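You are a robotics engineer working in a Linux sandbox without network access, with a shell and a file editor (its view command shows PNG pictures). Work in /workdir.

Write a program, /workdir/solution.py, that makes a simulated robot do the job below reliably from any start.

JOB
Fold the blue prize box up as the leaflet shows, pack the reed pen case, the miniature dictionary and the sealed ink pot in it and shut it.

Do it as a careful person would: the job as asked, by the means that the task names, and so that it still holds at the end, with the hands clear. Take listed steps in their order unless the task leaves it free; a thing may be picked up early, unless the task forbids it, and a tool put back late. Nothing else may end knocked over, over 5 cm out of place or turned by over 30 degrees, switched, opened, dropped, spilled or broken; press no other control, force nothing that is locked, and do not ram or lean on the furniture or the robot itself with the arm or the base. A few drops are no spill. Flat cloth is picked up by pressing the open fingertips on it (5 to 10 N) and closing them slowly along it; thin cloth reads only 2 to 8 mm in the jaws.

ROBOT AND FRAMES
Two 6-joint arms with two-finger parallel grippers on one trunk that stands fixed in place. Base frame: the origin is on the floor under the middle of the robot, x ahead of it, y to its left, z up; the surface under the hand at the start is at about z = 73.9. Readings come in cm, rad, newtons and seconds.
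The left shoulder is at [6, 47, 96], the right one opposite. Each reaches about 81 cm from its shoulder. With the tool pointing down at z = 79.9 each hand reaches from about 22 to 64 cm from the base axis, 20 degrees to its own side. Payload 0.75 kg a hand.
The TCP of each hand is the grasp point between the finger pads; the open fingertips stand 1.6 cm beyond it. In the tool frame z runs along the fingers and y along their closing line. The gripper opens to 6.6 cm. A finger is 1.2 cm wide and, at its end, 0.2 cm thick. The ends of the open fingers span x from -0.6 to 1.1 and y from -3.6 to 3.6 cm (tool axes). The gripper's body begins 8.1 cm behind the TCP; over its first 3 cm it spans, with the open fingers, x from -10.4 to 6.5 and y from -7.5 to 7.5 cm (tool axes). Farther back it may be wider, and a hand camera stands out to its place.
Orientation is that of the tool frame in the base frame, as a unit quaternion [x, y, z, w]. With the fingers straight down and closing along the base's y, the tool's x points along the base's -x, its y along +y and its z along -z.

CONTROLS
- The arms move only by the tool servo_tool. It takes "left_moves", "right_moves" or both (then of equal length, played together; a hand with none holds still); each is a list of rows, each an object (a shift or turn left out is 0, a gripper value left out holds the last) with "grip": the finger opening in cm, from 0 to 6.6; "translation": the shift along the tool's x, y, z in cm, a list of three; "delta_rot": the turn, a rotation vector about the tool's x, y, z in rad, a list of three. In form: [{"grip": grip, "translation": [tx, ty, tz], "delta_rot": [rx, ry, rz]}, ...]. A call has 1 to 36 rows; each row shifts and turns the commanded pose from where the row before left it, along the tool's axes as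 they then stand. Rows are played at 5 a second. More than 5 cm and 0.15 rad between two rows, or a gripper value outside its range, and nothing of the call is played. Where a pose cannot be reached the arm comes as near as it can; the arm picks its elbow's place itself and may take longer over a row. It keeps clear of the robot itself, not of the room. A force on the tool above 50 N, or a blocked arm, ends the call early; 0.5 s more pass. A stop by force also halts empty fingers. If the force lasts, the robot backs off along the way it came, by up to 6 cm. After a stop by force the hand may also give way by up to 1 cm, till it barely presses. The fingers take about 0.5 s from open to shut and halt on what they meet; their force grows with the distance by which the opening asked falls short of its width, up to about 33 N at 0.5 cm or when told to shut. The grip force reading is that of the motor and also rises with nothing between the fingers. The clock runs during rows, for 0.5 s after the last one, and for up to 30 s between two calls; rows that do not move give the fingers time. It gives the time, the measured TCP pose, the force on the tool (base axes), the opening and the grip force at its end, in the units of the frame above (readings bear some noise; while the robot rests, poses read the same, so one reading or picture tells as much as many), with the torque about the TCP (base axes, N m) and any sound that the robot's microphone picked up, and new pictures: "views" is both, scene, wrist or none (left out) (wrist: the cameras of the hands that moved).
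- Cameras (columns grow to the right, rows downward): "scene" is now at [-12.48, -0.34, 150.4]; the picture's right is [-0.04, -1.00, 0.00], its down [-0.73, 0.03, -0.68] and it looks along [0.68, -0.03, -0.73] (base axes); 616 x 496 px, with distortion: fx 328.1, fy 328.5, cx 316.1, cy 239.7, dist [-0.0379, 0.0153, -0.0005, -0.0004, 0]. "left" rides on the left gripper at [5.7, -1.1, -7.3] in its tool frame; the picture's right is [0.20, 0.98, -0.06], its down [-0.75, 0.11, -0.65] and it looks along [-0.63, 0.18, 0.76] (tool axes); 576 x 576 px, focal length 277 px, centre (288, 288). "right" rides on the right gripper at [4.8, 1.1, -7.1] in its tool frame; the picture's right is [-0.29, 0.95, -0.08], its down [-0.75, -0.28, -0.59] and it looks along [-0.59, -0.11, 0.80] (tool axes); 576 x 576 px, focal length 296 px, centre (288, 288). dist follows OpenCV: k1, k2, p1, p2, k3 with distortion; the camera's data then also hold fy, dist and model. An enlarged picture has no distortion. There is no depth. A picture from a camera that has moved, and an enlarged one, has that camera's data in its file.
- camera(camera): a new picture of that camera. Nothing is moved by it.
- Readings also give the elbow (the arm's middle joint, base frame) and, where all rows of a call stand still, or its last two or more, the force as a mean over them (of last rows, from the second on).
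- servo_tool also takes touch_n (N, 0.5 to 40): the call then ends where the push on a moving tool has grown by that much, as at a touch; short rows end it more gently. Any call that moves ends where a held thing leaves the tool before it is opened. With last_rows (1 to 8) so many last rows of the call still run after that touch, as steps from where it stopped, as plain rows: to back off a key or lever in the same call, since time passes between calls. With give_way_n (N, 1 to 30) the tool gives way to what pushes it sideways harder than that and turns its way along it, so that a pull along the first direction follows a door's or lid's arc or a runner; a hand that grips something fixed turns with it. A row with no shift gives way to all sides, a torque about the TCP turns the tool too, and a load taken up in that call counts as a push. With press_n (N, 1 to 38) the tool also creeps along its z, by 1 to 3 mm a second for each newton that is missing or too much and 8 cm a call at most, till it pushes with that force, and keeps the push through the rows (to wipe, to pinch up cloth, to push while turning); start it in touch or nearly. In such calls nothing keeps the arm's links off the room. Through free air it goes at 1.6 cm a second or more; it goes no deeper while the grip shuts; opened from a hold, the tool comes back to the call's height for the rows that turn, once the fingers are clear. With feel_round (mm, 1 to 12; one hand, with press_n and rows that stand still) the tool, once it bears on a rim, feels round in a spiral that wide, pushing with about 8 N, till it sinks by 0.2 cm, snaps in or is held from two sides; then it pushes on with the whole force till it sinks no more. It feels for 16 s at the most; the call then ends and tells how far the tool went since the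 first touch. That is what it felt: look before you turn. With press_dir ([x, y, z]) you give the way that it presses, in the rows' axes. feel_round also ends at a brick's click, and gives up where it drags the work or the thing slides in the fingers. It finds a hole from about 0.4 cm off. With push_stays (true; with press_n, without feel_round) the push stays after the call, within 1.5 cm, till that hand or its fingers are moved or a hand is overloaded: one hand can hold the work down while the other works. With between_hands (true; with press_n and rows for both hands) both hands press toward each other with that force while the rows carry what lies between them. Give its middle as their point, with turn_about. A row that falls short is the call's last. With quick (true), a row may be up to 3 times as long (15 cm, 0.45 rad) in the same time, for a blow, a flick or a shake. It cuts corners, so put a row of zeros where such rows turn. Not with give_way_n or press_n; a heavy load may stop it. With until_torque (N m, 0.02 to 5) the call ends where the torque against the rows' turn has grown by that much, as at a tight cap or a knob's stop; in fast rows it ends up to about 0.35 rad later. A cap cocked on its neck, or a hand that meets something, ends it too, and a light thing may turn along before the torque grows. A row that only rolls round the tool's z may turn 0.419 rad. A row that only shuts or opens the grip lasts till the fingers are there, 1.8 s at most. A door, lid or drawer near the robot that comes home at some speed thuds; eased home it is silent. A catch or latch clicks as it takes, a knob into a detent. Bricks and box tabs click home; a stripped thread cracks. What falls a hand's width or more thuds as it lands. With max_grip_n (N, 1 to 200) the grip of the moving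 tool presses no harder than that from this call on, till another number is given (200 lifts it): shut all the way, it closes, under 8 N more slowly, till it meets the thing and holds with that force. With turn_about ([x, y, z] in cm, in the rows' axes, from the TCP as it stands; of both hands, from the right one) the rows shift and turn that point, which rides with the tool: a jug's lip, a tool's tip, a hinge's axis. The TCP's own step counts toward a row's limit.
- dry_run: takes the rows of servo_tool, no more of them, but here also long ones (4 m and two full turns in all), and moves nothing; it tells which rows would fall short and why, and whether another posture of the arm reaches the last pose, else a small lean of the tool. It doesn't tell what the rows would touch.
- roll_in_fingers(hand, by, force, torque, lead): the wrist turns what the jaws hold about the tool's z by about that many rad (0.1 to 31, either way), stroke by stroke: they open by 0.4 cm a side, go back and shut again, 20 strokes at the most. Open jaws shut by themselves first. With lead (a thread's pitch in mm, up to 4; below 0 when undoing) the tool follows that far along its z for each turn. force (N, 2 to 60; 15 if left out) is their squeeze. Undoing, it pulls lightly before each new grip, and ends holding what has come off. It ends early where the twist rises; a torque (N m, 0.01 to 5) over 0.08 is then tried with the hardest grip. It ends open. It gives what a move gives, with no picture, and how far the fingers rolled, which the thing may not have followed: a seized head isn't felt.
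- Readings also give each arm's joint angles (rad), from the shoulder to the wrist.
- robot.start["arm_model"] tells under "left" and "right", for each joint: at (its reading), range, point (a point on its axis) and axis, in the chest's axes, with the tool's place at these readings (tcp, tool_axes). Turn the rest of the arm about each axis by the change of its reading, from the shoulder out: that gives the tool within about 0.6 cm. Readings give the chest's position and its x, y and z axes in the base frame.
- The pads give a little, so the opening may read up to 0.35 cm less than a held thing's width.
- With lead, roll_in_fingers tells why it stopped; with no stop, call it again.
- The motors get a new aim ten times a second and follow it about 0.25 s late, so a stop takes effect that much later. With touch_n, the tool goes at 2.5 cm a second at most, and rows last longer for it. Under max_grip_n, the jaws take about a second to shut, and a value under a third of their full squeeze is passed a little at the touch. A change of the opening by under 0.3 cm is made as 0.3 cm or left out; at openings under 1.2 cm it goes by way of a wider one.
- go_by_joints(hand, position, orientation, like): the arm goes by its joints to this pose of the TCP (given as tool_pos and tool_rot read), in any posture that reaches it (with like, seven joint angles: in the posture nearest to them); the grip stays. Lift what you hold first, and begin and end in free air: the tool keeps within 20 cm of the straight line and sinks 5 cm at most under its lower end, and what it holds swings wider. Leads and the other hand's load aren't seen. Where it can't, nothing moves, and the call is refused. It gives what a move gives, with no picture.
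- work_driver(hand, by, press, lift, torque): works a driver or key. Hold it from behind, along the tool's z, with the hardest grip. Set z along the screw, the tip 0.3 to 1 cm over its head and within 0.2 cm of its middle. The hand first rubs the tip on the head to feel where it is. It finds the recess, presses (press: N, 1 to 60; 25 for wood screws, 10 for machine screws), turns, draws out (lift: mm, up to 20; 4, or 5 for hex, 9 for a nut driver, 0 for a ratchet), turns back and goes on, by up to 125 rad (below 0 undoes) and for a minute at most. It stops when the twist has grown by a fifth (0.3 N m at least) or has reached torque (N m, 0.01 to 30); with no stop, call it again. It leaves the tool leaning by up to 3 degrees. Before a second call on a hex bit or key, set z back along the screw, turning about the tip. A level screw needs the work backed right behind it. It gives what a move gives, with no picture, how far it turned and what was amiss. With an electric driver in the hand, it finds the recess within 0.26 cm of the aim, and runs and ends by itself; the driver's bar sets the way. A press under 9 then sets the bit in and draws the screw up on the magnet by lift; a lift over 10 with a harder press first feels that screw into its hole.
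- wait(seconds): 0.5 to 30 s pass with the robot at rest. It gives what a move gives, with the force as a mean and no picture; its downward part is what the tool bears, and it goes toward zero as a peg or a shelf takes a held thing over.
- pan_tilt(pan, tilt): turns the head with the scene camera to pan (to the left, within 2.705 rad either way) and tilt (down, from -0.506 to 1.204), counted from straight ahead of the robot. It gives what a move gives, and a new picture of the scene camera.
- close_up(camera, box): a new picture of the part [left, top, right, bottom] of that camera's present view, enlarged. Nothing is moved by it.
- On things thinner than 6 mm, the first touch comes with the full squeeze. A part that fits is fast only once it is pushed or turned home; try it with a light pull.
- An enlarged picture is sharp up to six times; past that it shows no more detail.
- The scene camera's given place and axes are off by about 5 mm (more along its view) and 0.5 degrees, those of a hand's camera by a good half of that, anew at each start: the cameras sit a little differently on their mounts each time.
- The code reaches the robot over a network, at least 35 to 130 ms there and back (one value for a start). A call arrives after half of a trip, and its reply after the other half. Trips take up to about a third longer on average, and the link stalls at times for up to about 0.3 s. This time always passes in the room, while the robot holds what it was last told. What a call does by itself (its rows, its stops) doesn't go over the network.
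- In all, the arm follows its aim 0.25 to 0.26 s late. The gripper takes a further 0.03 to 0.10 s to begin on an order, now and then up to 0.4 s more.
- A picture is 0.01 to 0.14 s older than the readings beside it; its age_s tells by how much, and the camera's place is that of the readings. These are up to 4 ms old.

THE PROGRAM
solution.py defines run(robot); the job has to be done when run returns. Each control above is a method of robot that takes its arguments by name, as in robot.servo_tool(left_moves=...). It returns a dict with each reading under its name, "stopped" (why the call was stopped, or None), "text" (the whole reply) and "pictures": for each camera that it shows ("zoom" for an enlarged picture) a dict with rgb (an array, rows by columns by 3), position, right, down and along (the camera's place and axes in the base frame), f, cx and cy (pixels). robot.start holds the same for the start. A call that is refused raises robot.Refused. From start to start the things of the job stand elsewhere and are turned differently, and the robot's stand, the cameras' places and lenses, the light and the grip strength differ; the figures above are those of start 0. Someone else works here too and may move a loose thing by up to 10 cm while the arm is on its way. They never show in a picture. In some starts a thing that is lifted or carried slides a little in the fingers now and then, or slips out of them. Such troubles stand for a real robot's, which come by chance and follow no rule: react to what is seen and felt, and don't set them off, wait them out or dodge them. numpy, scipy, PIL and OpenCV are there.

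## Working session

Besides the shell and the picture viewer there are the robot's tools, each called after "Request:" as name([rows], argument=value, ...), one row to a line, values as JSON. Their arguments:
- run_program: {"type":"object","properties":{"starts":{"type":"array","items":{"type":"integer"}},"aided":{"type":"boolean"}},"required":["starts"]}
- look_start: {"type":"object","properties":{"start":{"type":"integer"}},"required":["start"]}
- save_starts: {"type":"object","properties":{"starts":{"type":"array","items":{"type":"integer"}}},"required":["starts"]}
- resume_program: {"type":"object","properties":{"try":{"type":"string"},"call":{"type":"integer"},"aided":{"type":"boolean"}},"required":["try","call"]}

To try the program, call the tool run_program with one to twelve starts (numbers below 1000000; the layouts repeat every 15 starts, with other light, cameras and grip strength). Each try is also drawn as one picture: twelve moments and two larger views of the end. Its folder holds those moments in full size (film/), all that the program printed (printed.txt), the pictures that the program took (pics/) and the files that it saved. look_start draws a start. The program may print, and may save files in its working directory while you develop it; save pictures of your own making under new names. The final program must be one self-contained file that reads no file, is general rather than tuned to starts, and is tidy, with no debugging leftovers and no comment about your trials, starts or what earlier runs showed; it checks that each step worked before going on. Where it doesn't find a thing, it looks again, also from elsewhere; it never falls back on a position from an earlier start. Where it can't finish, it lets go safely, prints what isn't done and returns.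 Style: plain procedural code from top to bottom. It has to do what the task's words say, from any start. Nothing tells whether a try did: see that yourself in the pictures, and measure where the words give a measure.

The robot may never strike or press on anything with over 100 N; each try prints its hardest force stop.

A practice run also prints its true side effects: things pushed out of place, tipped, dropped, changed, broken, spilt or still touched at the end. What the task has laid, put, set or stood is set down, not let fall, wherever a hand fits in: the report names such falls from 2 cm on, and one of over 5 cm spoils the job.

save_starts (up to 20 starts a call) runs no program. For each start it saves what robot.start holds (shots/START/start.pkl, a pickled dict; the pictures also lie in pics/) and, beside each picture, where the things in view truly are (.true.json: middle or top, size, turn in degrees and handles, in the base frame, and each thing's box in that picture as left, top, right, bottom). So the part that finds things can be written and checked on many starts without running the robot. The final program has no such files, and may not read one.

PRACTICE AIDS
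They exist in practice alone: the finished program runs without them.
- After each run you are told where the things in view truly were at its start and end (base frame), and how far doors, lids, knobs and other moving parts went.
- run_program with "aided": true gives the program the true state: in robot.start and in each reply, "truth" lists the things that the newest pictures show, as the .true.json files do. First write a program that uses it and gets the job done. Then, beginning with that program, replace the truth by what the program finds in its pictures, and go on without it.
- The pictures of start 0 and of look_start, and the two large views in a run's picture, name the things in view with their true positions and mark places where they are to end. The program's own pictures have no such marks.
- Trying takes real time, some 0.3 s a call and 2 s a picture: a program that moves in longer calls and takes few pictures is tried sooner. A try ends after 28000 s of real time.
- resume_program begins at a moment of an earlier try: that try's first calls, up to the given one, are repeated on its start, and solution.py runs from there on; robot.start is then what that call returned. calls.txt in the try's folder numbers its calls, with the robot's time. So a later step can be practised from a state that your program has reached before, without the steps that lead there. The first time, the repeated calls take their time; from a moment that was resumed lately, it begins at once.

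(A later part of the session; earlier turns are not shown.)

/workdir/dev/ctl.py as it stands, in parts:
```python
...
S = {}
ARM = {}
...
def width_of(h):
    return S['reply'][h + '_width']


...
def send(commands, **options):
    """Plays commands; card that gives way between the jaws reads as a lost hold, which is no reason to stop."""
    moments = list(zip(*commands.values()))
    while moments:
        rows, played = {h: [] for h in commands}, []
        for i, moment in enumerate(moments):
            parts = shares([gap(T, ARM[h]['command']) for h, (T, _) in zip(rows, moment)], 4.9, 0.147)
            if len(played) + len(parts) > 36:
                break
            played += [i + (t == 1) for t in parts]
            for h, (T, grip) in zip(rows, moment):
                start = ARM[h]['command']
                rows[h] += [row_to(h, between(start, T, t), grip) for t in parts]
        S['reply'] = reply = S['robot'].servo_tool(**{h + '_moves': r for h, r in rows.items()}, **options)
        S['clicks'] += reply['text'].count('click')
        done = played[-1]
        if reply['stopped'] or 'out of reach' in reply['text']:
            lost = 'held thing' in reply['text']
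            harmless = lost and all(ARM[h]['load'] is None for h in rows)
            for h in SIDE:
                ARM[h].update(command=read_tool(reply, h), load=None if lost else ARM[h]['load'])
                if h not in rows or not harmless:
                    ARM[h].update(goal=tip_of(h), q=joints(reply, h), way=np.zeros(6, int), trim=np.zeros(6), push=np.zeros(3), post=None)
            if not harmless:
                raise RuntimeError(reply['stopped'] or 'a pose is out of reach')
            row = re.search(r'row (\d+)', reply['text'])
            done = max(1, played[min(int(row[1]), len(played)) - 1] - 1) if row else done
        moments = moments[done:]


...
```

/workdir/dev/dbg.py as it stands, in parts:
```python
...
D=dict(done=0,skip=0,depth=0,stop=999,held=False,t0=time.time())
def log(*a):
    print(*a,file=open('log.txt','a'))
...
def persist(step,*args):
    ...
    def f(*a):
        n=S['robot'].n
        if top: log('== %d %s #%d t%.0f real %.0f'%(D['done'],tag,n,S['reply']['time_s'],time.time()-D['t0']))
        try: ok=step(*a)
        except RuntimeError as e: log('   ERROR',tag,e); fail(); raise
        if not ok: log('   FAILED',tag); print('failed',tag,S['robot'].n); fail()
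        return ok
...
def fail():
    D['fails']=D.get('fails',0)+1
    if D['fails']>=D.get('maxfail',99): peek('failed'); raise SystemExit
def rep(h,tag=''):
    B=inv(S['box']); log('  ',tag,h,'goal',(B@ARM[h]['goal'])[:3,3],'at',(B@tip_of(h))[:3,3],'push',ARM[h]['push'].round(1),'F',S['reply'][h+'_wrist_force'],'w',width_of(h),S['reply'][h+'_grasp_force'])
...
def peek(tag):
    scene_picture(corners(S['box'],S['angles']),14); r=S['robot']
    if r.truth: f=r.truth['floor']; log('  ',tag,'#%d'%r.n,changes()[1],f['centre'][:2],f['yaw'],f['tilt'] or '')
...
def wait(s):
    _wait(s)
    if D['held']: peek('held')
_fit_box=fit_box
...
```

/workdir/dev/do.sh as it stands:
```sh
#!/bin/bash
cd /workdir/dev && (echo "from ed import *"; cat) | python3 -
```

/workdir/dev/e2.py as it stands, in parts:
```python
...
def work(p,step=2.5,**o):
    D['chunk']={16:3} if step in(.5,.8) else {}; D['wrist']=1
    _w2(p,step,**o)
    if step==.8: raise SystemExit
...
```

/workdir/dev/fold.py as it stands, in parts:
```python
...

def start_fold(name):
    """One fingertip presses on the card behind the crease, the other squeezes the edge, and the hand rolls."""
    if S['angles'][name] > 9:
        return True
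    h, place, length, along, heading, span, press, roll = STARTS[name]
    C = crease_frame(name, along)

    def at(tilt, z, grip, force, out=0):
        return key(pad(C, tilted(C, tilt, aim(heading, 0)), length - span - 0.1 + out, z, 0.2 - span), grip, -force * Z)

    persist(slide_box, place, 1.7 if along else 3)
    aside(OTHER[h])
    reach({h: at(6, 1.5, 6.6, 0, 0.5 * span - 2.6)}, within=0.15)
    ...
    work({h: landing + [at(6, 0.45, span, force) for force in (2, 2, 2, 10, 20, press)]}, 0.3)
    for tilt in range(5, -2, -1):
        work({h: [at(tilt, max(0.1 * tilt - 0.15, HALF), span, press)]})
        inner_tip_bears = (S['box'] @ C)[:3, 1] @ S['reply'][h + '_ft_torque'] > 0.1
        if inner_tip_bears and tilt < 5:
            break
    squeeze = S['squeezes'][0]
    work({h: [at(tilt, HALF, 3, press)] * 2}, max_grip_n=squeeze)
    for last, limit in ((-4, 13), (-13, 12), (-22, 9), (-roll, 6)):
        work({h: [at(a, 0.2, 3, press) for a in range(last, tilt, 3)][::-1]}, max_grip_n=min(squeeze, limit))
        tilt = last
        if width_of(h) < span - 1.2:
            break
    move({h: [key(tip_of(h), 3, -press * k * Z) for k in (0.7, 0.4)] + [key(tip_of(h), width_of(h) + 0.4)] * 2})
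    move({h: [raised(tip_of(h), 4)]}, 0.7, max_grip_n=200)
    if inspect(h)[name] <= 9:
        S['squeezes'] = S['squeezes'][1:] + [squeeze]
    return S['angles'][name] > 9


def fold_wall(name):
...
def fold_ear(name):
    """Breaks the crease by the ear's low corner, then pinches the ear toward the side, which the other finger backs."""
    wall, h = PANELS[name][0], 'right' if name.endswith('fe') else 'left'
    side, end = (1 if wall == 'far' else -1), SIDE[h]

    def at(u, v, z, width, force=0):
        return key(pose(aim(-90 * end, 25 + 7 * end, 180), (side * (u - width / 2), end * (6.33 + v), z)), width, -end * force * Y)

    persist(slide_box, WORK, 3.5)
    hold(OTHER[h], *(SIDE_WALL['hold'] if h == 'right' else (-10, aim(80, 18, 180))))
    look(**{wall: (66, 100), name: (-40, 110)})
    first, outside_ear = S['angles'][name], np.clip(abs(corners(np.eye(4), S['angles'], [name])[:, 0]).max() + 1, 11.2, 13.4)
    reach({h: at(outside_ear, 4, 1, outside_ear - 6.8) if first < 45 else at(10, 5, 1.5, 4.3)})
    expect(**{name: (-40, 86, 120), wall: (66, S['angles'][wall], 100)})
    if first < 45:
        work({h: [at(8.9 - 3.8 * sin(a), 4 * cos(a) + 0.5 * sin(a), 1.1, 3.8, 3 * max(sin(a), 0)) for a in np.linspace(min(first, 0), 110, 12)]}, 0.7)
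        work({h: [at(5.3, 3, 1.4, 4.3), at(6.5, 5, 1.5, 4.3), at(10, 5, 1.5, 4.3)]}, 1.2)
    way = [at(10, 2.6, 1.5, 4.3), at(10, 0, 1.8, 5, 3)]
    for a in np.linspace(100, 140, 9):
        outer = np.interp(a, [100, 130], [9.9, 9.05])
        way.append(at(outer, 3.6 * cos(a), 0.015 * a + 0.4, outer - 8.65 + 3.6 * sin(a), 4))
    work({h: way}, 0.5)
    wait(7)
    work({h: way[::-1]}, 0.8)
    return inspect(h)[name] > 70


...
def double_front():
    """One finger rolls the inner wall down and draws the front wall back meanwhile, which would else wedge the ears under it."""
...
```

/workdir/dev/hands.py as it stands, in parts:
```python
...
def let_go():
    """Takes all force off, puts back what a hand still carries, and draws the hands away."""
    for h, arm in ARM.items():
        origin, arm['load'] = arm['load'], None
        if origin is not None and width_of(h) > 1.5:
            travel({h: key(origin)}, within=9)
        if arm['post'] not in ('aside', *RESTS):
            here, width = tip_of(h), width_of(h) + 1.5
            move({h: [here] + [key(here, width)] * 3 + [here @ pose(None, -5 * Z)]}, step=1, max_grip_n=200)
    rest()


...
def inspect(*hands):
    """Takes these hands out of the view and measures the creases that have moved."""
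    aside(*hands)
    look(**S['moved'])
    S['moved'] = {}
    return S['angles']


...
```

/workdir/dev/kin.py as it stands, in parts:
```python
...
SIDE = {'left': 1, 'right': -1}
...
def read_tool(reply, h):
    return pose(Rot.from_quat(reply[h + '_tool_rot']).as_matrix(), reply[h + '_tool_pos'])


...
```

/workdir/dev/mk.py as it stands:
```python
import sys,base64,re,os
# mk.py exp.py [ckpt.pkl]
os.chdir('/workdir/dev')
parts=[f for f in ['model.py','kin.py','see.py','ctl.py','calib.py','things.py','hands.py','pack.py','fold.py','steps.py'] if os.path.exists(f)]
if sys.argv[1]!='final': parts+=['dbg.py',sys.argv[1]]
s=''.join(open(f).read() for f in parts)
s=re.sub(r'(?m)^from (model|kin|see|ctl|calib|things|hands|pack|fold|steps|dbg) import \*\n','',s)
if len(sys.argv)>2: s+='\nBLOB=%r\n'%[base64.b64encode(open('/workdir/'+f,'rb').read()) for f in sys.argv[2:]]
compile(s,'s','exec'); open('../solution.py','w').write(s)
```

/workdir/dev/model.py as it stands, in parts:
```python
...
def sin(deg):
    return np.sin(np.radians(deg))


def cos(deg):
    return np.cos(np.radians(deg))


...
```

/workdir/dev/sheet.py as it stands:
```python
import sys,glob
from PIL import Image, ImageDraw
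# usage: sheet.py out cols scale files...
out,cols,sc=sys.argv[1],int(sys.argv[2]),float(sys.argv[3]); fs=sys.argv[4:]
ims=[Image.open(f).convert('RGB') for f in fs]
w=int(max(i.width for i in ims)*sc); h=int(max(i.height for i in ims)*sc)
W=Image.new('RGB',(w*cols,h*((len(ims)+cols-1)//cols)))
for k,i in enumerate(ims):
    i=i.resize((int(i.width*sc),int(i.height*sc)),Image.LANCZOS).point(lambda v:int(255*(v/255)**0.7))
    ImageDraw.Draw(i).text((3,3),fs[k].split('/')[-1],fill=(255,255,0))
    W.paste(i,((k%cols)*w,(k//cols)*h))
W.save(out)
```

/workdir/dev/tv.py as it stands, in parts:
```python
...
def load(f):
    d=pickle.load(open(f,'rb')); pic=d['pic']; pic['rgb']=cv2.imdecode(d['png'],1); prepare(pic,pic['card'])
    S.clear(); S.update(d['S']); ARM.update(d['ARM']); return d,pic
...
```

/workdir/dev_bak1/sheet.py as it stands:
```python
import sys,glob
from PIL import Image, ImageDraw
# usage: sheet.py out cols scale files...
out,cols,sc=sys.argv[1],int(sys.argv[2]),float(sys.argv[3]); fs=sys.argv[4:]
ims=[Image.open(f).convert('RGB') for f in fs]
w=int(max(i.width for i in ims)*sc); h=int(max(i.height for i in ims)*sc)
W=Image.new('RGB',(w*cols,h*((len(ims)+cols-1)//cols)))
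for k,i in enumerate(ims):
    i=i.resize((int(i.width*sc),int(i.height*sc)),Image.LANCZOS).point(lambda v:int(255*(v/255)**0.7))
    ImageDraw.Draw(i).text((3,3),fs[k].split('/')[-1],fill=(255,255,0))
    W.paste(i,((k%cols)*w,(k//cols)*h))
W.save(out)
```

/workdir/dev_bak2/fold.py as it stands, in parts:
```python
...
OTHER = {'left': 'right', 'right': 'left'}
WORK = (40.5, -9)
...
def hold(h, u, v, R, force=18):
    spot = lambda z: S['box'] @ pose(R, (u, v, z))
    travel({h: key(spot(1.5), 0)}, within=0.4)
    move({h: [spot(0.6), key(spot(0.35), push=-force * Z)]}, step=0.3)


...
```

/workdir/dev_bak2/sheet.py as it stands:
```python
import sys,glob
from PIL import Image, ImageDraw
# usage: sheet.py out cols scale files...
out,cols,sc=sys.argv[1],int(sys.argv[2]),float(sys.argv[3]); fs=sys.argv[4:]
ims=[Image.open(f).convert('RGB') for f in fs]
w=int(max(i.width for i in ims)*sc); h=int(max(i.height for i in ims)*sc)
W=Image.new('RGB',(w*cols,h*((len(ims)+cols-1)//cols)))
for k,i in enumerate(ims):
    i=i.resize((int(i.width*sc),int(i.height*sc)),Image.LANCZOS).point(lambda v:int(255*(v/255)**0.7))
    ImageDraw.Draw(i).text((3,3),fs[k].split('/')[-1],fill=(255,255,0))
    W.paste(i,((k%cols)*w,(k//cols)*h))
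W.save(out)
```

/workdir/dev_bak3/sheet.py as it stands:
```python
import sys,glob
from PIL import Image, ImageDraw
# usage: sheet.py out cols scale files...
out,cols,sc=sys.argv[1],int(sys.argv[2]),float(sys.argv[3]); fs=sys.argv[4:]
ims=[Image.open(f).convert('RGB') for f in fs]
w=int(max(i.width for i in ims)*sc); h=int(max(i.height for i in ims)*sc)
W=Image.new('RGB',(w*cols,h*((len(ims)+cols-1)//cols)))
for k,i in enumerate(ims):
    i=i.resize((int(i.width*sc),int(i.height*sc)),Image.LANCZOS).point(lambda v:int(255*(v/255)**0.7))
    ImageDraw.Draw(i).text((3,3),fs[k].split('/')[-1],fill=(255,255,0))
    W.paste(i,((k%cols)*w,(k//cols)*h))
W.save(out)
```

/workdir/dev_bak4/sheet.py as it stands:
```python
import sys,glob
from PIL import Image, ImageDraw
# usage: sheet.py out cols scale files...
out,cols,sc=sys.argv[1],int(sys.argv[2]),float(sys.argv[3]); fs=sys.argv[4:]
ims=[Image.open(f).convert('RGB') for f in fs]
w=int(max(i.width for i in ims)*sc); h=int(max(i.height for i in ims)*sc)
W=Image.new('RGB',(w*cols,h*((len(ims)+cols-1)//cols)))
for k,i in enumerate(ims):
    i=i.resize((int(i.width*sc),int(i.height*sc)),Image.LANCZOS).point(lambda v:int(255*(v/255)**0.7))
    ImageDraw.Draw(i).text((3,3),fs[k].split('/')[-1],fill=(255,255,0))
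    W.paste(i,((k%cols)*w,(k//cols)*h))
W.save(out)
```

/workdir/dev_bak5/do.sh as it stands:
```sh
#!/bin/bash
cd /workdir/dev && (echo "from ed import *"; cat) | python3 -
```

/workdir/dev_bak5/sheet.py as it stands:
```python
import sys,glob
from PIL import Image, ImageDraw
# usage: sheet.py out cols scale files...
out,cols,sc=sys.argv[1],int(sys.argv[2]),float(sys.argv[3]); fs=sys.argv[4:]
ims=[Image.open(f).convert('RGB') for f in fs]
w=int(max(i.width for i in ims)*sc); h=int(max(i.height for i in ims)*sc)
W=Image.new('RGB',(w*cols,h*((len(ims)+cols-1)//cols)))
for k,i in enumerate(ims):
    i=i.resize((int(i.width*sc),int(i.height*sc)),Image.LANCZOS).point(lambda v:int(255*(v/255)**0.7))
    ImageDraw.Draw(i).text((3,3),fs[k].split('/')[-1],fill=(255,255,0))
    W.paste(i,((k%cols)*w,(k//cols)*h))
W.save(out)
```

View /tmp/t.png

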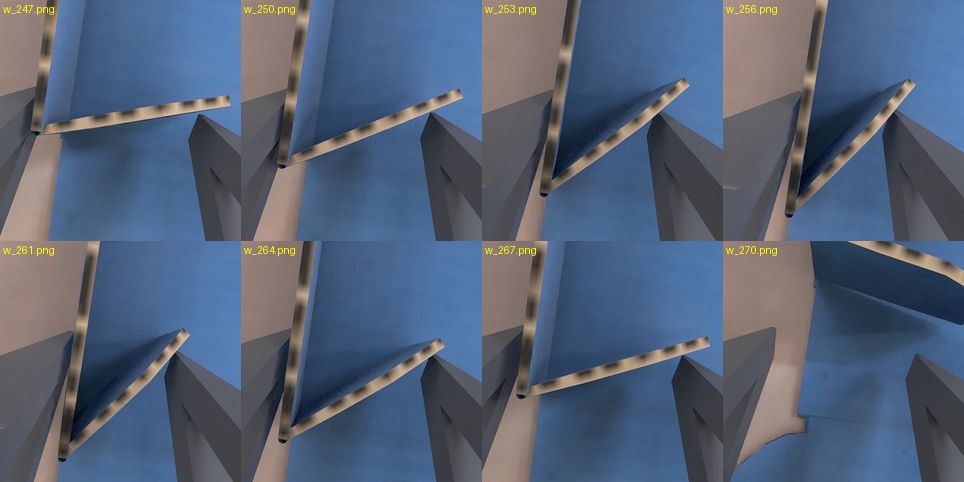

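```bash
cd /workdir && dev/do.sh <<'E'
sub('fold.py',"    work({h: way[::-1]}, 0.8)\n","    work({h: [at(9.3, 2.8, 2, 2.9)]}, 0.7)\n")
sub('fold.py',"way.append(at(outer, 3.6 * cos(a), 0.015 * a + 0.4, outer - 8.65 + 3.6 * sin(a), 4))","way.append(at(outer, 3.5 * cos(a), 0.015 * a + 0.4, outer - 8.65 + 3.5 * sin(a), 4))")
sub('fold.py',"at(10, 0, 1.8, 5, 3)]","at(10, 0, 1.8, 4.8, 3)]")
sub('fold.py',"""    persist(slide_box, WORK, 3.5)
    hold(OTHER[h], *(SIDE""","""    if S['angles'][name] > 70:
        return True
    persist(slide_box, WORK, 3.5)
    hold(OTHER[h], *(SIDE""")
sub('fold.py',"""    for last, limit in ((-4, 13), (-13, 12), (-22, 9), (-roll, 6)):
        work({h: [at(a, 0.2, 3, press) for a in range(last, tilt, 3)][::-1]}, max_grip_n=min(squeeze, limit))
""","""    for last, limit, relief in ((-4, 13, 0), (-13, 12, 0), (-22, 9, 3), (-roll, 6, 6)):
        press -= relief
        work({h: [at(a, 0.2, 3, press) for a in range(last, tilt, 3)][::-1]}, max_grip_n=min(squeeze, limit))
""")
sub('fold.py',"""    if S['angles'][name] > 9:
        return True
    h, place,""","""    if is_started(name):
        return True
    h, place,""")
sub('fold.py',"""    if inspect(h)[name] <= 9:
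        S['squeezes'] = S['squeezes'][1:] + [squeeze]
    return S['angles'][name] > 9
""","""    inspect(h)
    if not is_started(name):
        S['squeezes'] = S['squeezes'][1:] + [squeeze]
    return is_started(name)
""")
sub('fold.py',"def start_fold(name):","""def is_started(name):
    return S['angles'][name] + S['angles']['inner'] * (name == 'top') > 9


def start_fold(name):""")
E
python3 dev/sm.py 068_start48 19 29 | cut -c1-420;  python3 dev/sm.py 068_start59 19 29 | cut -c1-420; python3 dev/sm.py 068_start45 4 6 | cut -c1-420
```

```text
##### 068_start48
19 start_fold near_wing #347 | inner=94 top=85 | d1.7 near_wing=20
20 start_fold far_wing #376 | d0.4 inner=97 top=82 | d0.7 far_wing=20
21 start_fold flap #407 | d0.9 flap=19
22 fold_wall near_wing #426 | CHECK 436 {'hands': -0.1} | ins e(-0.0 -0.1 -0.0) p7 | (near_wing=163) | near_wing=97
23 fold_wall far_wing #444 | CHECK 447 {'hands': -0.2} | ins e(-0.1 -0.0 -0.1) p5 | (far_wing=157) | CHECK 453 {'hands': -0.1} | far_wing=90
24 fold_wall flap #455 | CHECK 464 {'hands': -0.4} | ins e(0.0 -0.1 -0.0) p8 | (flap=95) | flap=54
25 raise_back #471 | (inner=99 lid=10) | d0.4 back=45 lid=0 top=80
26 pack case #491 | l[1]err [-0.4 0.1] 0 | case->[39.0, -1.0, 91.6] 2.0 0 | case->[39.8, -0.5, 75.8] 1.0 0 | s0.51
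27 pack dictionary #519 | s0.51 | CHECK 522 {'right far': -3.2} | dictionary->[54.6, -36.1, 75.7] -70.0 0 | r[74]err [0.4 0. ] 0 | ERROR pack dictionary it is no longer there | EST back 42/45? far_be 85/88?
27 pack dictionary #528 | s[] | s[131]err [ 1.5 -1.1] 3 | CHECK 537 {'right far': -0.7} | CHECK 542 {'right far': -1.8} | ERROR pack dictionary the grip has missed | dictionary->[55.3, -35.8, 75.7] -70.0 0 | far_be=85 EST back 42/45?
27 pack dictionary #550 | CHECK 556 {'right far': -1.1} | CHECK 560 {'right far': -2.2} | dictionary->[37.1, -6.4, 81.5] -91.0 2 | back=43 | dictionary->[37.4, -6.5, 76.0] -90.0 0
28 pack pot #580 | pot->[44.1, -6.8, 82.0] 179.0 1 | pot->[44.3, -6.4, 76.4] 179.0 0 | s[41, 172]err [0.6 0.1] 3
29 shut_lid #604 | back=91 far_be=90 lid=66 near_be=90 | (back=87 flap=87 lid=92) | (near_wing=96) | d0.6 EST flap 92/87 near_wing 90/96
##### 068_start59
19 start_fold near_wing #304 | d1.6 near_wing=18
20 start_fold far_wing #332 | inner=90 top=89 | d0.9 far_wing=21
21 start_fold flap #361 | d1.6 flap=17
22 fold_wall near_wing #381 | CHECK 391 {'hands': -0.2} | ins e(0.2 0.0 0.1) p11 | (near_wing=128) | CHECK 397 {'hands': -0.1} | d1.1 near_wing=75 | FAILED fold_wall near_wing
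22 fold_wall near_wing #399 | CHECK 401 {'hands': -0.5} | ins e(-0.1 0.1 0.1) p0 | (near_wing=172) | near_wing=102
23 fold_wall far_wing #406 | CHECK 409 {'hands': -0.8} | ins e(-0.3 0.0 -0.3) p6 | (far_wing=165) | CHECK 415 {'hands': -0.8} | d0.4 far_wing=97
24 fold_wall flap #417 | d0.4 | d0.4 | CHECK 426 {'hands': -0.4} | ins e(-0.0 -0.0 0.0) p8 | (flap=91) | d0.4 flap=52
25 raise_back #434 | d0.4 | (lid=11) | back=45 lid=0
26 pack case #455 | case->[39.2, -1.3, 90.8] -1.0 0 | case->[38.9, -1.4, 74.5] -1.0 0 | d0.4
27 pack dictionary #486 | s[90]err [ 1.9 -1. ] 1 | dictionary->[36.8, -6.8, 80.4] -92.0 1 | dictionary->[37.1, -6.9, 74.7] -91.0 0 | s[2]err [-0.4 -0.1] 0
28 pack pot #513 | pot->[44.4, -7.2, 80.5] -92.0 1 | pot->[44.5, -7.3, 75.2] -91.0 0 | s[35, 154]err [0.1 0. ] 2
29 shut_lid #540 | back=91 far_be=90 lid=66 near_be=90 | [561 1055s] stopped in row 8 (right hand): the held thing left the tool | (back=88 flap=84 lid=95) | () | d0.4 EST flap 90/84 far_wing 90/96? near_wing 88/102?
##### 068_start45
4 make_room case #37 | case->[42.8, 30.4, 75.0] -1.0 0
6 make_room pot #55 | [65 95s] stopped in row 2 (right hand): the held thing left the tool
6 make_room pot #69 | pot->[38.8, -40.6, 75.5] -133.0 0 | r[37]err [-0.8 1.8] -0 | ERROR make_room pot it is no longer there | pot->[39.4, -41.8, 75.5] -133.0 0
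6 make_room pot #76 | s[] | s[103]err [-1.8 1.5] 9
```

```bash
cd /workdir && sed -n '/== 6 make_room pot #55/,/== 7/p' runs/068_start45/log.txt | cut -c1-170; sed -n 56,76p runs/068_start45/calls.txt | tr '\n' ';'; echo; sed -n '/== 27 pack dictionary #528/,/#550 t/p' runs/068_start48/log.txt | cut -c1-170;  sed -n 536,549p runs/068_start48/calls.txt | tr '\n' ';'; ls runs/068_start45/film
```

```text
== 6 make_room pot #55 t80 real 65
   see #56 scene pot [9] [ 37.2 -34.4] [ -7.2 -22.4  -0.1] [3.8 3.7 2. ] err [-0.2  0.1] -0
   see #60 right pot [31] [ 37.3 -34.5] [ -7.1 -22.5  -0.1] [3.6 3.8 2. ] err [-0.1  0. ] -1
   [65 95s] stopped in row 2 (right hand): the held thing left the tool; the commanded pose is now the measured one
   ERROR make_room pot stopped in row 2 (right hand): the held thing left the tool; the commanded pose is now the measured one
   look #69 d0.0 s0.91 (43.4 -11.7 2.7)   
== 6 make_room pot #69 t102 real 83
   see #70 scene pot [11] [ 37.2 -34.3] [ -7.2 -22.3  -0.1] [3.7 3.7 2.1] err [-0.2  0.1] -1
   THING pot [36.2, -34.9, 75.5] -> [38.8, -40.6, 75.5] -133.0 0
   see #73 right pot [37] [ 39.3 -38.3] [ -5.3 -26.4  -0.1] [3.6 3.7 2. ] err [-0.8  1.8] -0
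   ERROR make_room pot it is no longer there
   THING pot [38.8, -40.6, 75.5] -> [39.4, -41.8, 75.5] -133.0 0
   look #76 d0.0 s0.91 (43.4 -11.7 2.7)   
== 6 make_room pot #76 t112 real 92
   see #77 scene pot [33] [ 40.5 -41.1] [ -4.3 -29.2  -0.1] [3.8 3.8 2.1] err [-0.2  0.1] 0
   see #79 scene pot [] 
   see #79 scene pot [103] [ 38.9 -39.8] [ -5.8 -27.9  -0.2] [3.4 3.5 2. ] err [-1.8  1.5] 9
   see #80 scene pot [15] [ 40.5 -41.1] [ -4.3 -29.2  -0.1] [3.8 3.8 2.1] err [-0.3  0.1] 0
== 7 slide_box  #80 t112 real 95
56 80.8 s close_up;57 81.0 s close_up;58 83.8 s servo_tool;59 84.6 s servo_tool;60 84.8 s camera;61 86.1 s servo_tool;62 87.0 s servo_tool;63 88.8 s servo_tool;64 92.3 s servo_tool;65 94.6 s servo_tool;66 97.3 s servo_tool;67 99.7 s servo_tool;68 102.4 s servo_tool;69 102.5 s close_up;70 103.1 s close_up;71 103.4 s close_up;72 106.2 s servo_tool;73 106.3 s camera;74 109.1 s servo_tool;75 111.7 s servo_tool;76 111.9 s close_up;
== 27 pack dictionary #528 t1062 real 1092
   see #529 scene dictionary [10] [ 55.  -36.6] [ 15.2 -31.1  -0.1] [8.1 5.2 2.4] err [ 0.3 -0.1] 0
   see #531 scene dictionary [] 
   see #531 scene dictionary [131] [ 56.2 -37.7] [ 16.4 -32.2  -0.2] [7.1 3.9 1.2] err [ 1.5 -1.1] 3
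   see #532 scene dictionary [9] [ 55.  -36.6] [ 15.2 -31.1  -0.1] [8.1 5.2 2.4] err [ 0.3 -0.1] 0
   look #533 d0.0 s0.88 (39.9 -5.5 -0.1)   
   see #536 right dictionary [12] [ 55.1 -36.6] [ 15.2 -31.1  -0.1] [8.2 5.4 2.4] err [ 0.3 -0.1] 0
   CHECK 537 {'right far': -0.7}
   CHECK 542 {'right far': -1.8}
   ERROR pack dictionary the grip has missed
   THING dictionary [54.6, -36.1, 75.7] -> [55.3, -35.8, 75.7] -70.0 0
   look #550 d0.0 s0.87 (39.9 -5.5 -0.1) far_be=85  EST back 42/45?
== 27 pack dictionary #550 t1088 real 1112
536 1069.0 s camera;537 1070.3 s servo_tool;538 1071.1 s servo_tool;539 1071.9 s servo_tool;540 1072.6 s servo_tool;541 1073.4 s servo_tool;542 1075.2 s servo_tool;543 1076.0 s servo_tool;544 1076.7 s servo_tool;545 1077.5 s servo_tool;546 1078.3 s servo_tool;547 1081.3 s servo_tool;548 1084.2 s servo_tool;549 1088.2 s servo_tool;00_0s.png
01_12s.png
02_29s.png
03_50s.png
04_70s.png
05_89s.png
06_100s.png
07_118s.png
08_139s.png
09_167s.png
10_187s.png
11_216s.png
```

```bash
cd /workdir && python3 - <<'E'
import json
for n in range(15):
    T={}
    for c in ('scene','left','right'):
        t=json.load(open(f'shots/{n}/pics/000_{c}.true.json')); t=t if isinstance(t,list) else t['things']
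        T.update({x['name']:x for x in t})
    print(n,[(k,[round(v) for v in x.get('centre',x.get('top'))],x['yaw']) for k,x in T.items() if 'leaflet' in k], T.get('leaflet',{}).get('size'))
E
ls runs/068_start48/film | tr '\n' ' '; ls runs/068_start48/pics | grep png | tail -32 | tr '\n' ' '
```

```text
0 [] None
1 [] None
2 [] None
3 [] None
4 [] None
5 [] None
6 [] None
7 [] None
8 [] None
9 [] None
10 [] None
11 [] None
12 [] None
13 [] None
14 [] None
00_0s.png 01_35s.png 02_88s.png 03_130s.png 04_183s.png 05_263s.png 06_419s.png 07_590s.png 08_736s.png 09_860s.png 10_1064s.png 11_1242s.png 573_zoom.png 574_zoom.png 575_zoom.png 576_zoom.png 580_right.png 583_zoom.png 584_zoom.png 585_zoom.png 586_zoom.png 587_zoom.png 589_zoom.png 592_right.png 606_zoom.png 607_zoom.png 608_zoom.png 611_right.png 626_zoom.png 636_zoom.png 637_zoom.png 638_zoom.png 639_zoom.png 642_right.png 655_zoom.png 660_zoom.png 661_zoom.png 662_zoom.png 664_zoom.png 670_zoom.png 677_zoom.png 691_zoom.png 697_zoom.png 698_zoom.png 
```

```bash
cd /workdir && python3 dev/sheet.py /tmp/t.png 3 0.62 runs/068_start48/pics/{586_zoom,592_right}.png runs/068_start48/film/10_*.png
```

```text
(no output)
```

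View /tmp/t.png

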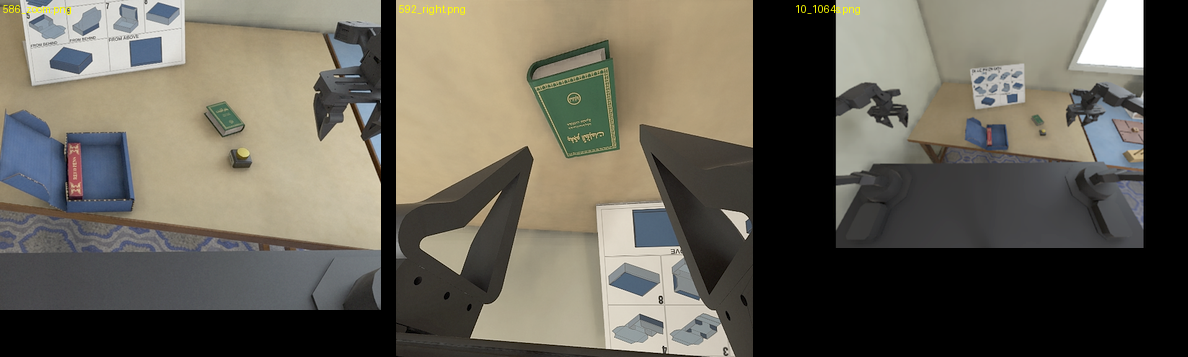

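```bash
cd /workdir && dev/do.sh <<'E'
sub('ctl.py',"""            lost = 'held thing' in reply['text']
            harmless = lost and all(ARM[h]['load'] is None for h in rows)
            for h in SIDE:
                ARM[h].update(command=read_tool(reply, h), load=None if lost else ARM[h]['load'])
""","""            harmless = 'held thing' in reply['text'] and all(ARM[h]['load'] is None for h in rows)
            for h in SIDE:
                ARM[h]['command'] = read_tool(reply, h)
""")
sub('hands.py',"""    for h, arm in ARM.items():
        origin, arm['load']""","""    wait(1)
    for h, arm in ARM.items():
        origin, arm['load']""")
sub('dbg.py',"except RuntimeError as e: log('   ERROR',tag,e); fail(); raise","except RuntimeError as e: log('   ERROR',tag,e); [rep(h) for h in SIDE if ARM[h]['post'] is None and ARM[h]['goal'][2,3]<95]; fail(); raise")
sub('dbg.py',"    if D['held']: peek('held')","    if D['held'] and s>1: peek('held')\n    if s==1: log('   let_go widths',width_of('left'),width_of('right'))")
E
python3 dev/mk.py e0.py; python3 dev/fake.py 4 2>&1 | tail -3; grep -n "CHECK\|^==" /tmp/fake/log.txt | grep -B1 CHECK | cut -c1-150; python3 dev/mk.py e1.py
```

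```text
The box is folded, packed and shut.
time 741.0 calls 281
6:== 5 make_room dictionary #1 t4 real 0
13:   CHECK 7 {'right far': -0.3}
--
19:== 7 slide_box  #10 t25 real 0
20:   CHECK 11 {'right far': -0.9}
--
66:== 11 fold_wall near #52 t105 real 0
71:   CHECK 57 {'hands': -0.2}
--
234:== 24 fold_wall flap #206 t509 real 2
239:   CHECK 211 {'hands': -0.3}
--
259:== 26 pack case #228 t583 real 2
262:   CHECK 230 {'left far': -1.1}
264:   CHECK 231 {'left far': -2.1}
266:   CHECK 232 {'left far': -3.4}
```

Request:
run_program(starts=[60,61,62,64,65,66,68,69,70,72], aided=true)

```text
start 60: the program ran to its end; ended at 427 s after 247 calls; force stops 0; side effects: none; picture: runs/078_start60/film.png
truly, at the start (base frame, cm): blue prize box middle [42.5, -12.3, 74.0], turned 2.0 degrees; reed pen case middle [42.8, 24.4, 75.0], turned -2.0 degrees; blue prize box inside top [42.5, -12.2, 74.2], turned 2.0 degrees; miniature dictionary middle [56.5, -37.8, 75.1], turned -62.0 degrees; sealed ink pot middle [36.2, -35.0, 75.5], turned -133.0 degrees; blue prize box left lid wing middle [32.1, 4.7, 74.0], turned to 0.0 degrees (shut 90.0, open 0.0); blue prize box inner wall middle [43.0, -26.1, 74.0], turned to 0.0 degrees (shut 90.0, open 0.0); blue prize box left back ear middle [31.4, -3.9, 74.0], turned to 0.0 degrees (shut 90.0, open 0.0); blue prize box wall top middle [42.9, -23.6, 74.0], turned to -0.0 degrees (shut 90.0, open 0.0); blue prize box front wall middle [42.8, -21.2, 74.0], turned to -0.0 degrees (shut 90.0, open 0.0); blue prize box left front ear middle [32.0, -21.7, 74.0], turned to -0.0 degrees (shut 90.0, open 0.0); blue prize box lid middle [41.9, 4.8, 74.0], turned to -0.0 degrees (shut 90.0, open 0.0); blue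 prize box back wall middle [42.2, -3.5, 74.0], turned to -0.0 degrees (shut 90.0, open 0.0); blue prize box lid flap middle [41.7, 12.6, 74.0], turned to 0.0 degrees (shut 90.0, open 0.0); blue prize box left side middle [31.7, -12.7, 74.0], turned to 0.0 degrees (shut 90.0, open 0.0); blue prize box right front ear middle [53.6, -21.0, 74.0], turned to -0.0 degrees (shut 90.0, open 0.0)
truly, at the end (base frame, cm): blue prize box middle [37.4, -9.9, 74.0], turned -7.0 degrees; reed pen case middle [43.2, 30.3, 75.0], turned 0.0 degrees; blue prize box inside top [37.4, -9.7, 74.2], turned -7.0 degrees; miniature dictionary middle [56.5, -37.8, 75.1], turned -62.0 degrees; sealed ink pot middle [40.4, -38.1, 75.5], turned -179.0 degrees; blue prize box inner wall middle [35.6, -23.5, 74.0], turned to -0.0 degrees (shut 90.0, open 0.0); blue prize box wall top middle [36.0, -21.1, 74.0], turned to -0.0 degrees (shut 90.0, open 0.0); blue prize box left front ear middle [25.7, -17.5, 74.7], turned to 0.0 degrees (shut 90.0, open 0.0); blue prize box front wall middle [36.3, -18.7, 74.0], turned to 0.0 degrees (shut 90.0, open 0.0); blue prize box lid flap middle [40.7, 14.9, 74.0], turned to -0.0 degrees (shut 90.0, open 0.0); blue prize box right front ear middle [47.0, -20.3, 74.0], turned to 0.0 degrees (shut 90.0, open 0.0); blue prize box left lid wing middle [30.0, 8.6, 74.0], turned to 0.0 degrees (shut 90.0, open 0.0); blue prize box left side middle [26.8, -8.5, 74.7], turned to 19.5 degrees (shut 90.0, open 0.0)
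truly, parts that move: blue prize box left lid wing turns from 90 (shut) to 0 (open) degrees: 0 at the start, 0 to 0 on the way, 0 at the end; blue prize box inner wall turns from 90 (shut) to 0 (open) degrees: 0 at the start, 0 to 0 on the way, -0 at the end; blue prize box left back ear turns from 90 (shut) to 0 (open) degrees: 0 at the start, 0 to 0 on the way, 0 at the end; blue prize box wall top turns from 90 (shut) to 0 (open) degrees: -0 at the start, -0 to -0 on the way, -0 at the end; blue prize box front wall turns from 90 (shut) to 0 (open) degrees: -0 at the start, -0 to 0.1 on the way, 0 at the end; blue prize box left front ear turns from 90 (shut) to 0 (open) degrees: -0 at the start, -0 to -0 on the way, 0 at the end; blue prize box lid turns from 90 (shut) to 0 (open) degrees: -0 at the start, -0 to -0 on the way, -0 at the end; blue prize box back wall turns from 90 (shut) to 0 (open) degrees: -0 at the start, -0 to -0 on the way, 0 at the end
make room sealed ink pot: stopped in row 1 (right hand): the held thing left the tool; the commanded pose is now the measured one
failed start_fold far 160
failed start_fold far 179
failed start_fold far 194
failed start_fold far 209
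failed start_fold far 227
failed start_fold far 245
Could not start fold far. Not done: fold sides, fold front, fold lid, pack things, shut box

start 61: the program ran to its end; ended at 1052 s after 560 calls; force stops 0; side effects: none; picture: runs/078_start61/film.png
truly, at the start (base frame, cm): blue prize box middle [43.0, -15.3, 74.6], turned -11.0 degrees; reed pen case middle [52.8, 30.1, 75.5], turned -13.0 degrees; blue prize box inside top [43.1, -15.1, 74.7], turned -11.0 degrees; miniature dictionary middle [60.3, -39.3, 75.7], turned -96.0 degrees; sealed ink pot middle [45.2, -38.2, 76.1], turned -104.0 degrees; blue prize box left lid wing middle [36.8, 3.7, 74.6], turned to 0.0 degrees (shut 90.0, open 0.0); blue prize box inner wall middle [40.4, -28.8, 74.6], turned to 0.0 degrees (shut 90.0, open 0.0); blue prize box wall top middle [40.8, -26.4, 74.6], turned to -0.0 degrees (shut 90.0, open 0.0); blue prize box left back ear middle [34.2, -4.6, 74.6], turned to 0.0 degrees (shut 90.0, open 0.0); blue prize box front wall middle [41.3, -24.0, 74.6], turned to -0.0 degrees (shut 90.0, open 0.0); blue prize box lid middle [46.4, 1.5, 74.6], turned to -0.0 degrees (shut 90.0, open 0.0); blue prize box left front ear middle [30.7, -22.1, 74.6], turned to -0.0 degrees (shut 90.0, open 0.0); blue prize box lid flap middle [47.9, 9.2, 74.6], turned to 0.0 degrees (shut 90.0, open 0.0); blue prize box right front ear middle [51.9, -26.3, 74.6], turned to -0.0 degrees (shut 90.0, open 0.0); blue prize box back wall middle [44.8, -6.6, 74.6], turned to -0.0 degrees (shut 90.0, open 0.0); blue prize box left side middle [32.4, -13.2, 74.6], turned to 0.0 degrees (shut 90.0, open 0.0)
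truly, at the end (base frame, cm): blue prize box middle [38.6, -4.9, 74.6], turned 0.0 degrees; reed pen case middle [39.0, -0.5, 75.8], turned 1.0 degrees; blue prize box wall top middle [38.7, -11.3, 78.9], turned to 79.9 degrees (shut 90.0, open 0.0); blue prize box left front ear middle [32.7, -11.3, 76.7], turned to 89.5 degrees (shut 90.0, open 0.0); blue prize box front wall middle [38.7, -11.6, 76.7], turned to 89.4 degrees (shut 90.0, open 0.0); blue prize box inner wall middle [38.7, -10.9, 76.9], turned to 99.0 degrees (shut 90.0, open 0.0); blue prize box lid flap middle [38.7, -10.5, 77.2], turned to 86.7 degrees (shut 90.0, open 0.0); wooden spindle middle [31.4, -82.0, 82.4], turned -109.0 degrees; blue prize box left side middle [30.0, -5.0, 76.7], turned to 89.4 degrees (shut 90.0, open 0.0); blue prize box left lid wing middle [30.5, -4.6, 77.3], turned to 93.9 degrees (shut 90.0, open 0.0); blue prize box lid middle [38.6, -4.2, 78.9], turned to 92.7 degrees (shut 90.0, open 0.0)
truly, parts that move: blue prize box left lid wing turns from 90 (shut) to 0 (open) degrees: 0 at the start, 0 to 160.3 on the way, 93.9 at the end; blue prize box inner wall turns from 90 (shut) to 0 (open) degrees: 0 at the start, 0 to 123.4 on the way, 99 at the end; blue prize box wall top turns from 90 (shut) to 0 (open) degrees: -0 at the start, -0 to 85.4 on the way, 79.9 at the end; blue prize box left back ear turns from 90 (shut) to 0 (open) degrees: 0 at the start, -26.2 to 146.9 on the way, 91.4 at the end; blue prize box front wall turns from 90 (shut) to 0 (open) degrees: -0 at the start, -0.1 to 90.7 on the way, 89.4 at the end; blue prize box lid turns from 90 (shut) to 0 (open) degrees: -0 at the start, -0.1 to 92.7 on the way, 92.7 at the end; blue prize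 box left front ear turns from 90 (shut) to 0 (open) degrees: -0 at the start, -26.2 to 148.7 on the way, 89.5 at the end; blue prize box lid flap turns from 90 (shut) to 0 (open) degrees: 0 at the start, 0 to 125.6 on the way, 86.7 at the end
failed slide_box  62
failed slide_box  69
failed slide_box  76
The box is folded, packed and shut.

start 62: the program ran to its end; ended at 1406 s after 735 calls; force stops 0; side effects: none; picture: runs/078_start62/film.png
truly, at the start (base frame, cm): blue prize box middle [44.9, -3.7, 73.3], turned -10.0 degrees; reed pen case middle [47.9, 38.5, 74.3], turned 14.0 degrees; blue prize box inside top [44.9, -3.5, 73.5], turned -10.0 degrees; miniature dictionary middle [58.4, -27.9, 74.6], turned -91.0 degrees; sealed ink pot middle [38.2, -31.2, 74.9], turned -74.0 degrees; blue prize box left lid wing middle [38.2, 15.1, 73.3], turned to 0.0 degrees (shut 90.0, open 0.0); blue prize box lid middle [47.8, 13.2, 73.3], turned to -0.0 degrees (shut 90.0, open 0.0); blue prize box left back ear middle [35.7, 6.8, 73.3], turned to 0.0 degrees (shut 90.0, open 0.0); blue prize box inner wall middle [42.5, -17.2, 73.3], turned to 0.0 degrees (shut 90.0, open 0.0); blue prize box lid flap middle [49.2, 20.9, 73.3], turned to 0.0 degrees (shut 90.0, open 0.0); blue prize box wall top middle [42.9, -14.8, 73.3], turned to -0.0 degrees (shut 90.0, open 0.0); blue prize box back wall middle [46.4, 5.0, 73.3], turned to -0.0 degrees (shut 90.0, open 0.0); blue prize box front wall middle [43.3, -12.4, 73.3], turned to -0.0 degrees (shut 90.0, open 0.0); blue prize box left front ear middle [32.6, -10.7, 73.3], turned to -0.0 degrees (shut 90.0, open 0.0); blue prize box left side middle [34.2, -1.8, 73.3], turned to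 0.0 degrees (shut 90.0, open 0.0); blue prize box right lid wing middle [57.5, 11.7, 73.3], turned to 0.0 degrees (shut 90.0, open 0.0)
truly, at the end (base frame, cm): blue prize box middle [41.0, -10.2, 73.3], turned -1.0 degrees; reed pen case middle [41.4, -5.5, 74.6], turned -1.0 degrees; blue prize box inside top [41.0, -10.1, 73.5], turned -1.0 degrees; miniature dictionary middle [38.3, -11.2, 74.9], turned -92.0 degrees; sealed ink pot middle [46.5, -11.5, 75.2], turned -90.0 degrees; blue prize box wall top middle [40.8, -16.6, 77.7], turned to 87.7 degrees (shut 90.0, open 0.0); blue prize box front wall middle [40.8, -16.9, 75.5], turned to 89.3 degrees (shut 90.0, open 0.0); blue prize box inner wall middle [40.9, -16.2, 75.6], turned to 91.4 degrees (shut 90.0, open 0.0); blue prize box lid flap middle [41.1, -6.4, 88.2], turned to 79.8 degrees (shut 90.0, open 0.0); blue prize box left side middle [32.3, -10.1, 75.5], turned to 89.7 degrees (shut 90.0, open 0.0); blue prize box left lid wing middle [32.9, -4.2, 82.3], turned to 89.0 degrees (shut 90.0, open 0.0)
truly, parts that move: blue prize box left lid wing turns from 90 (shut) to 0 (open) degrees: 0 at the start, 0 to 151.7 on the way, 89 at the end; blue prize box lid turns from 90 (shut) to 0 (open) degrees: -0 at the start, -0.3 to 95.3 on the way, 84.9 at the end; blue prize box left back ear turns from 90 (shut) to 0 (open) degrees: 0 at the start, -4.4 to 146.1 on the way, 89.9 at the end; blue prize box inner wall turns from 90 (shut) to 0 (open) degrees: 0 at the start, -0.8 to 110.1 on the way, 91.4 at the end; blue prize box lid flap turns from 90 (shut) to 0 (open) degrees: 0 at the start, 0 to 135.6 on the way, 79.8 at the end; blue prize box wall top turns from 90 (shut) to 0 (open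) degrees: -0 at the start, -0 to 97.3 on the way, 87.7 at the end; blue prize box back wall turns from 90 (shut) to 0 (open) degrees: -0 at the start, -0.8 to 90.6 on the way, 87.9 at the end; blue prize box front wall turns from 90 (shut) to 0 (open) degrees: -0 at the start, -0.1 to 92.9 on the way, 89.3 at the end
make room sealed ink pot: it is no longer there
failed roll_front  293
failed shut_lid  568
failed shut_lid  603
failed shut_lid  640
failed shut_lid  670
failed shut_lid  701
failed shut_lid  734

start 64: the program ran to its end; ended at 128 s after 92 calls; force stops 0; side effects: none; picture: runs/078_start64/film.png
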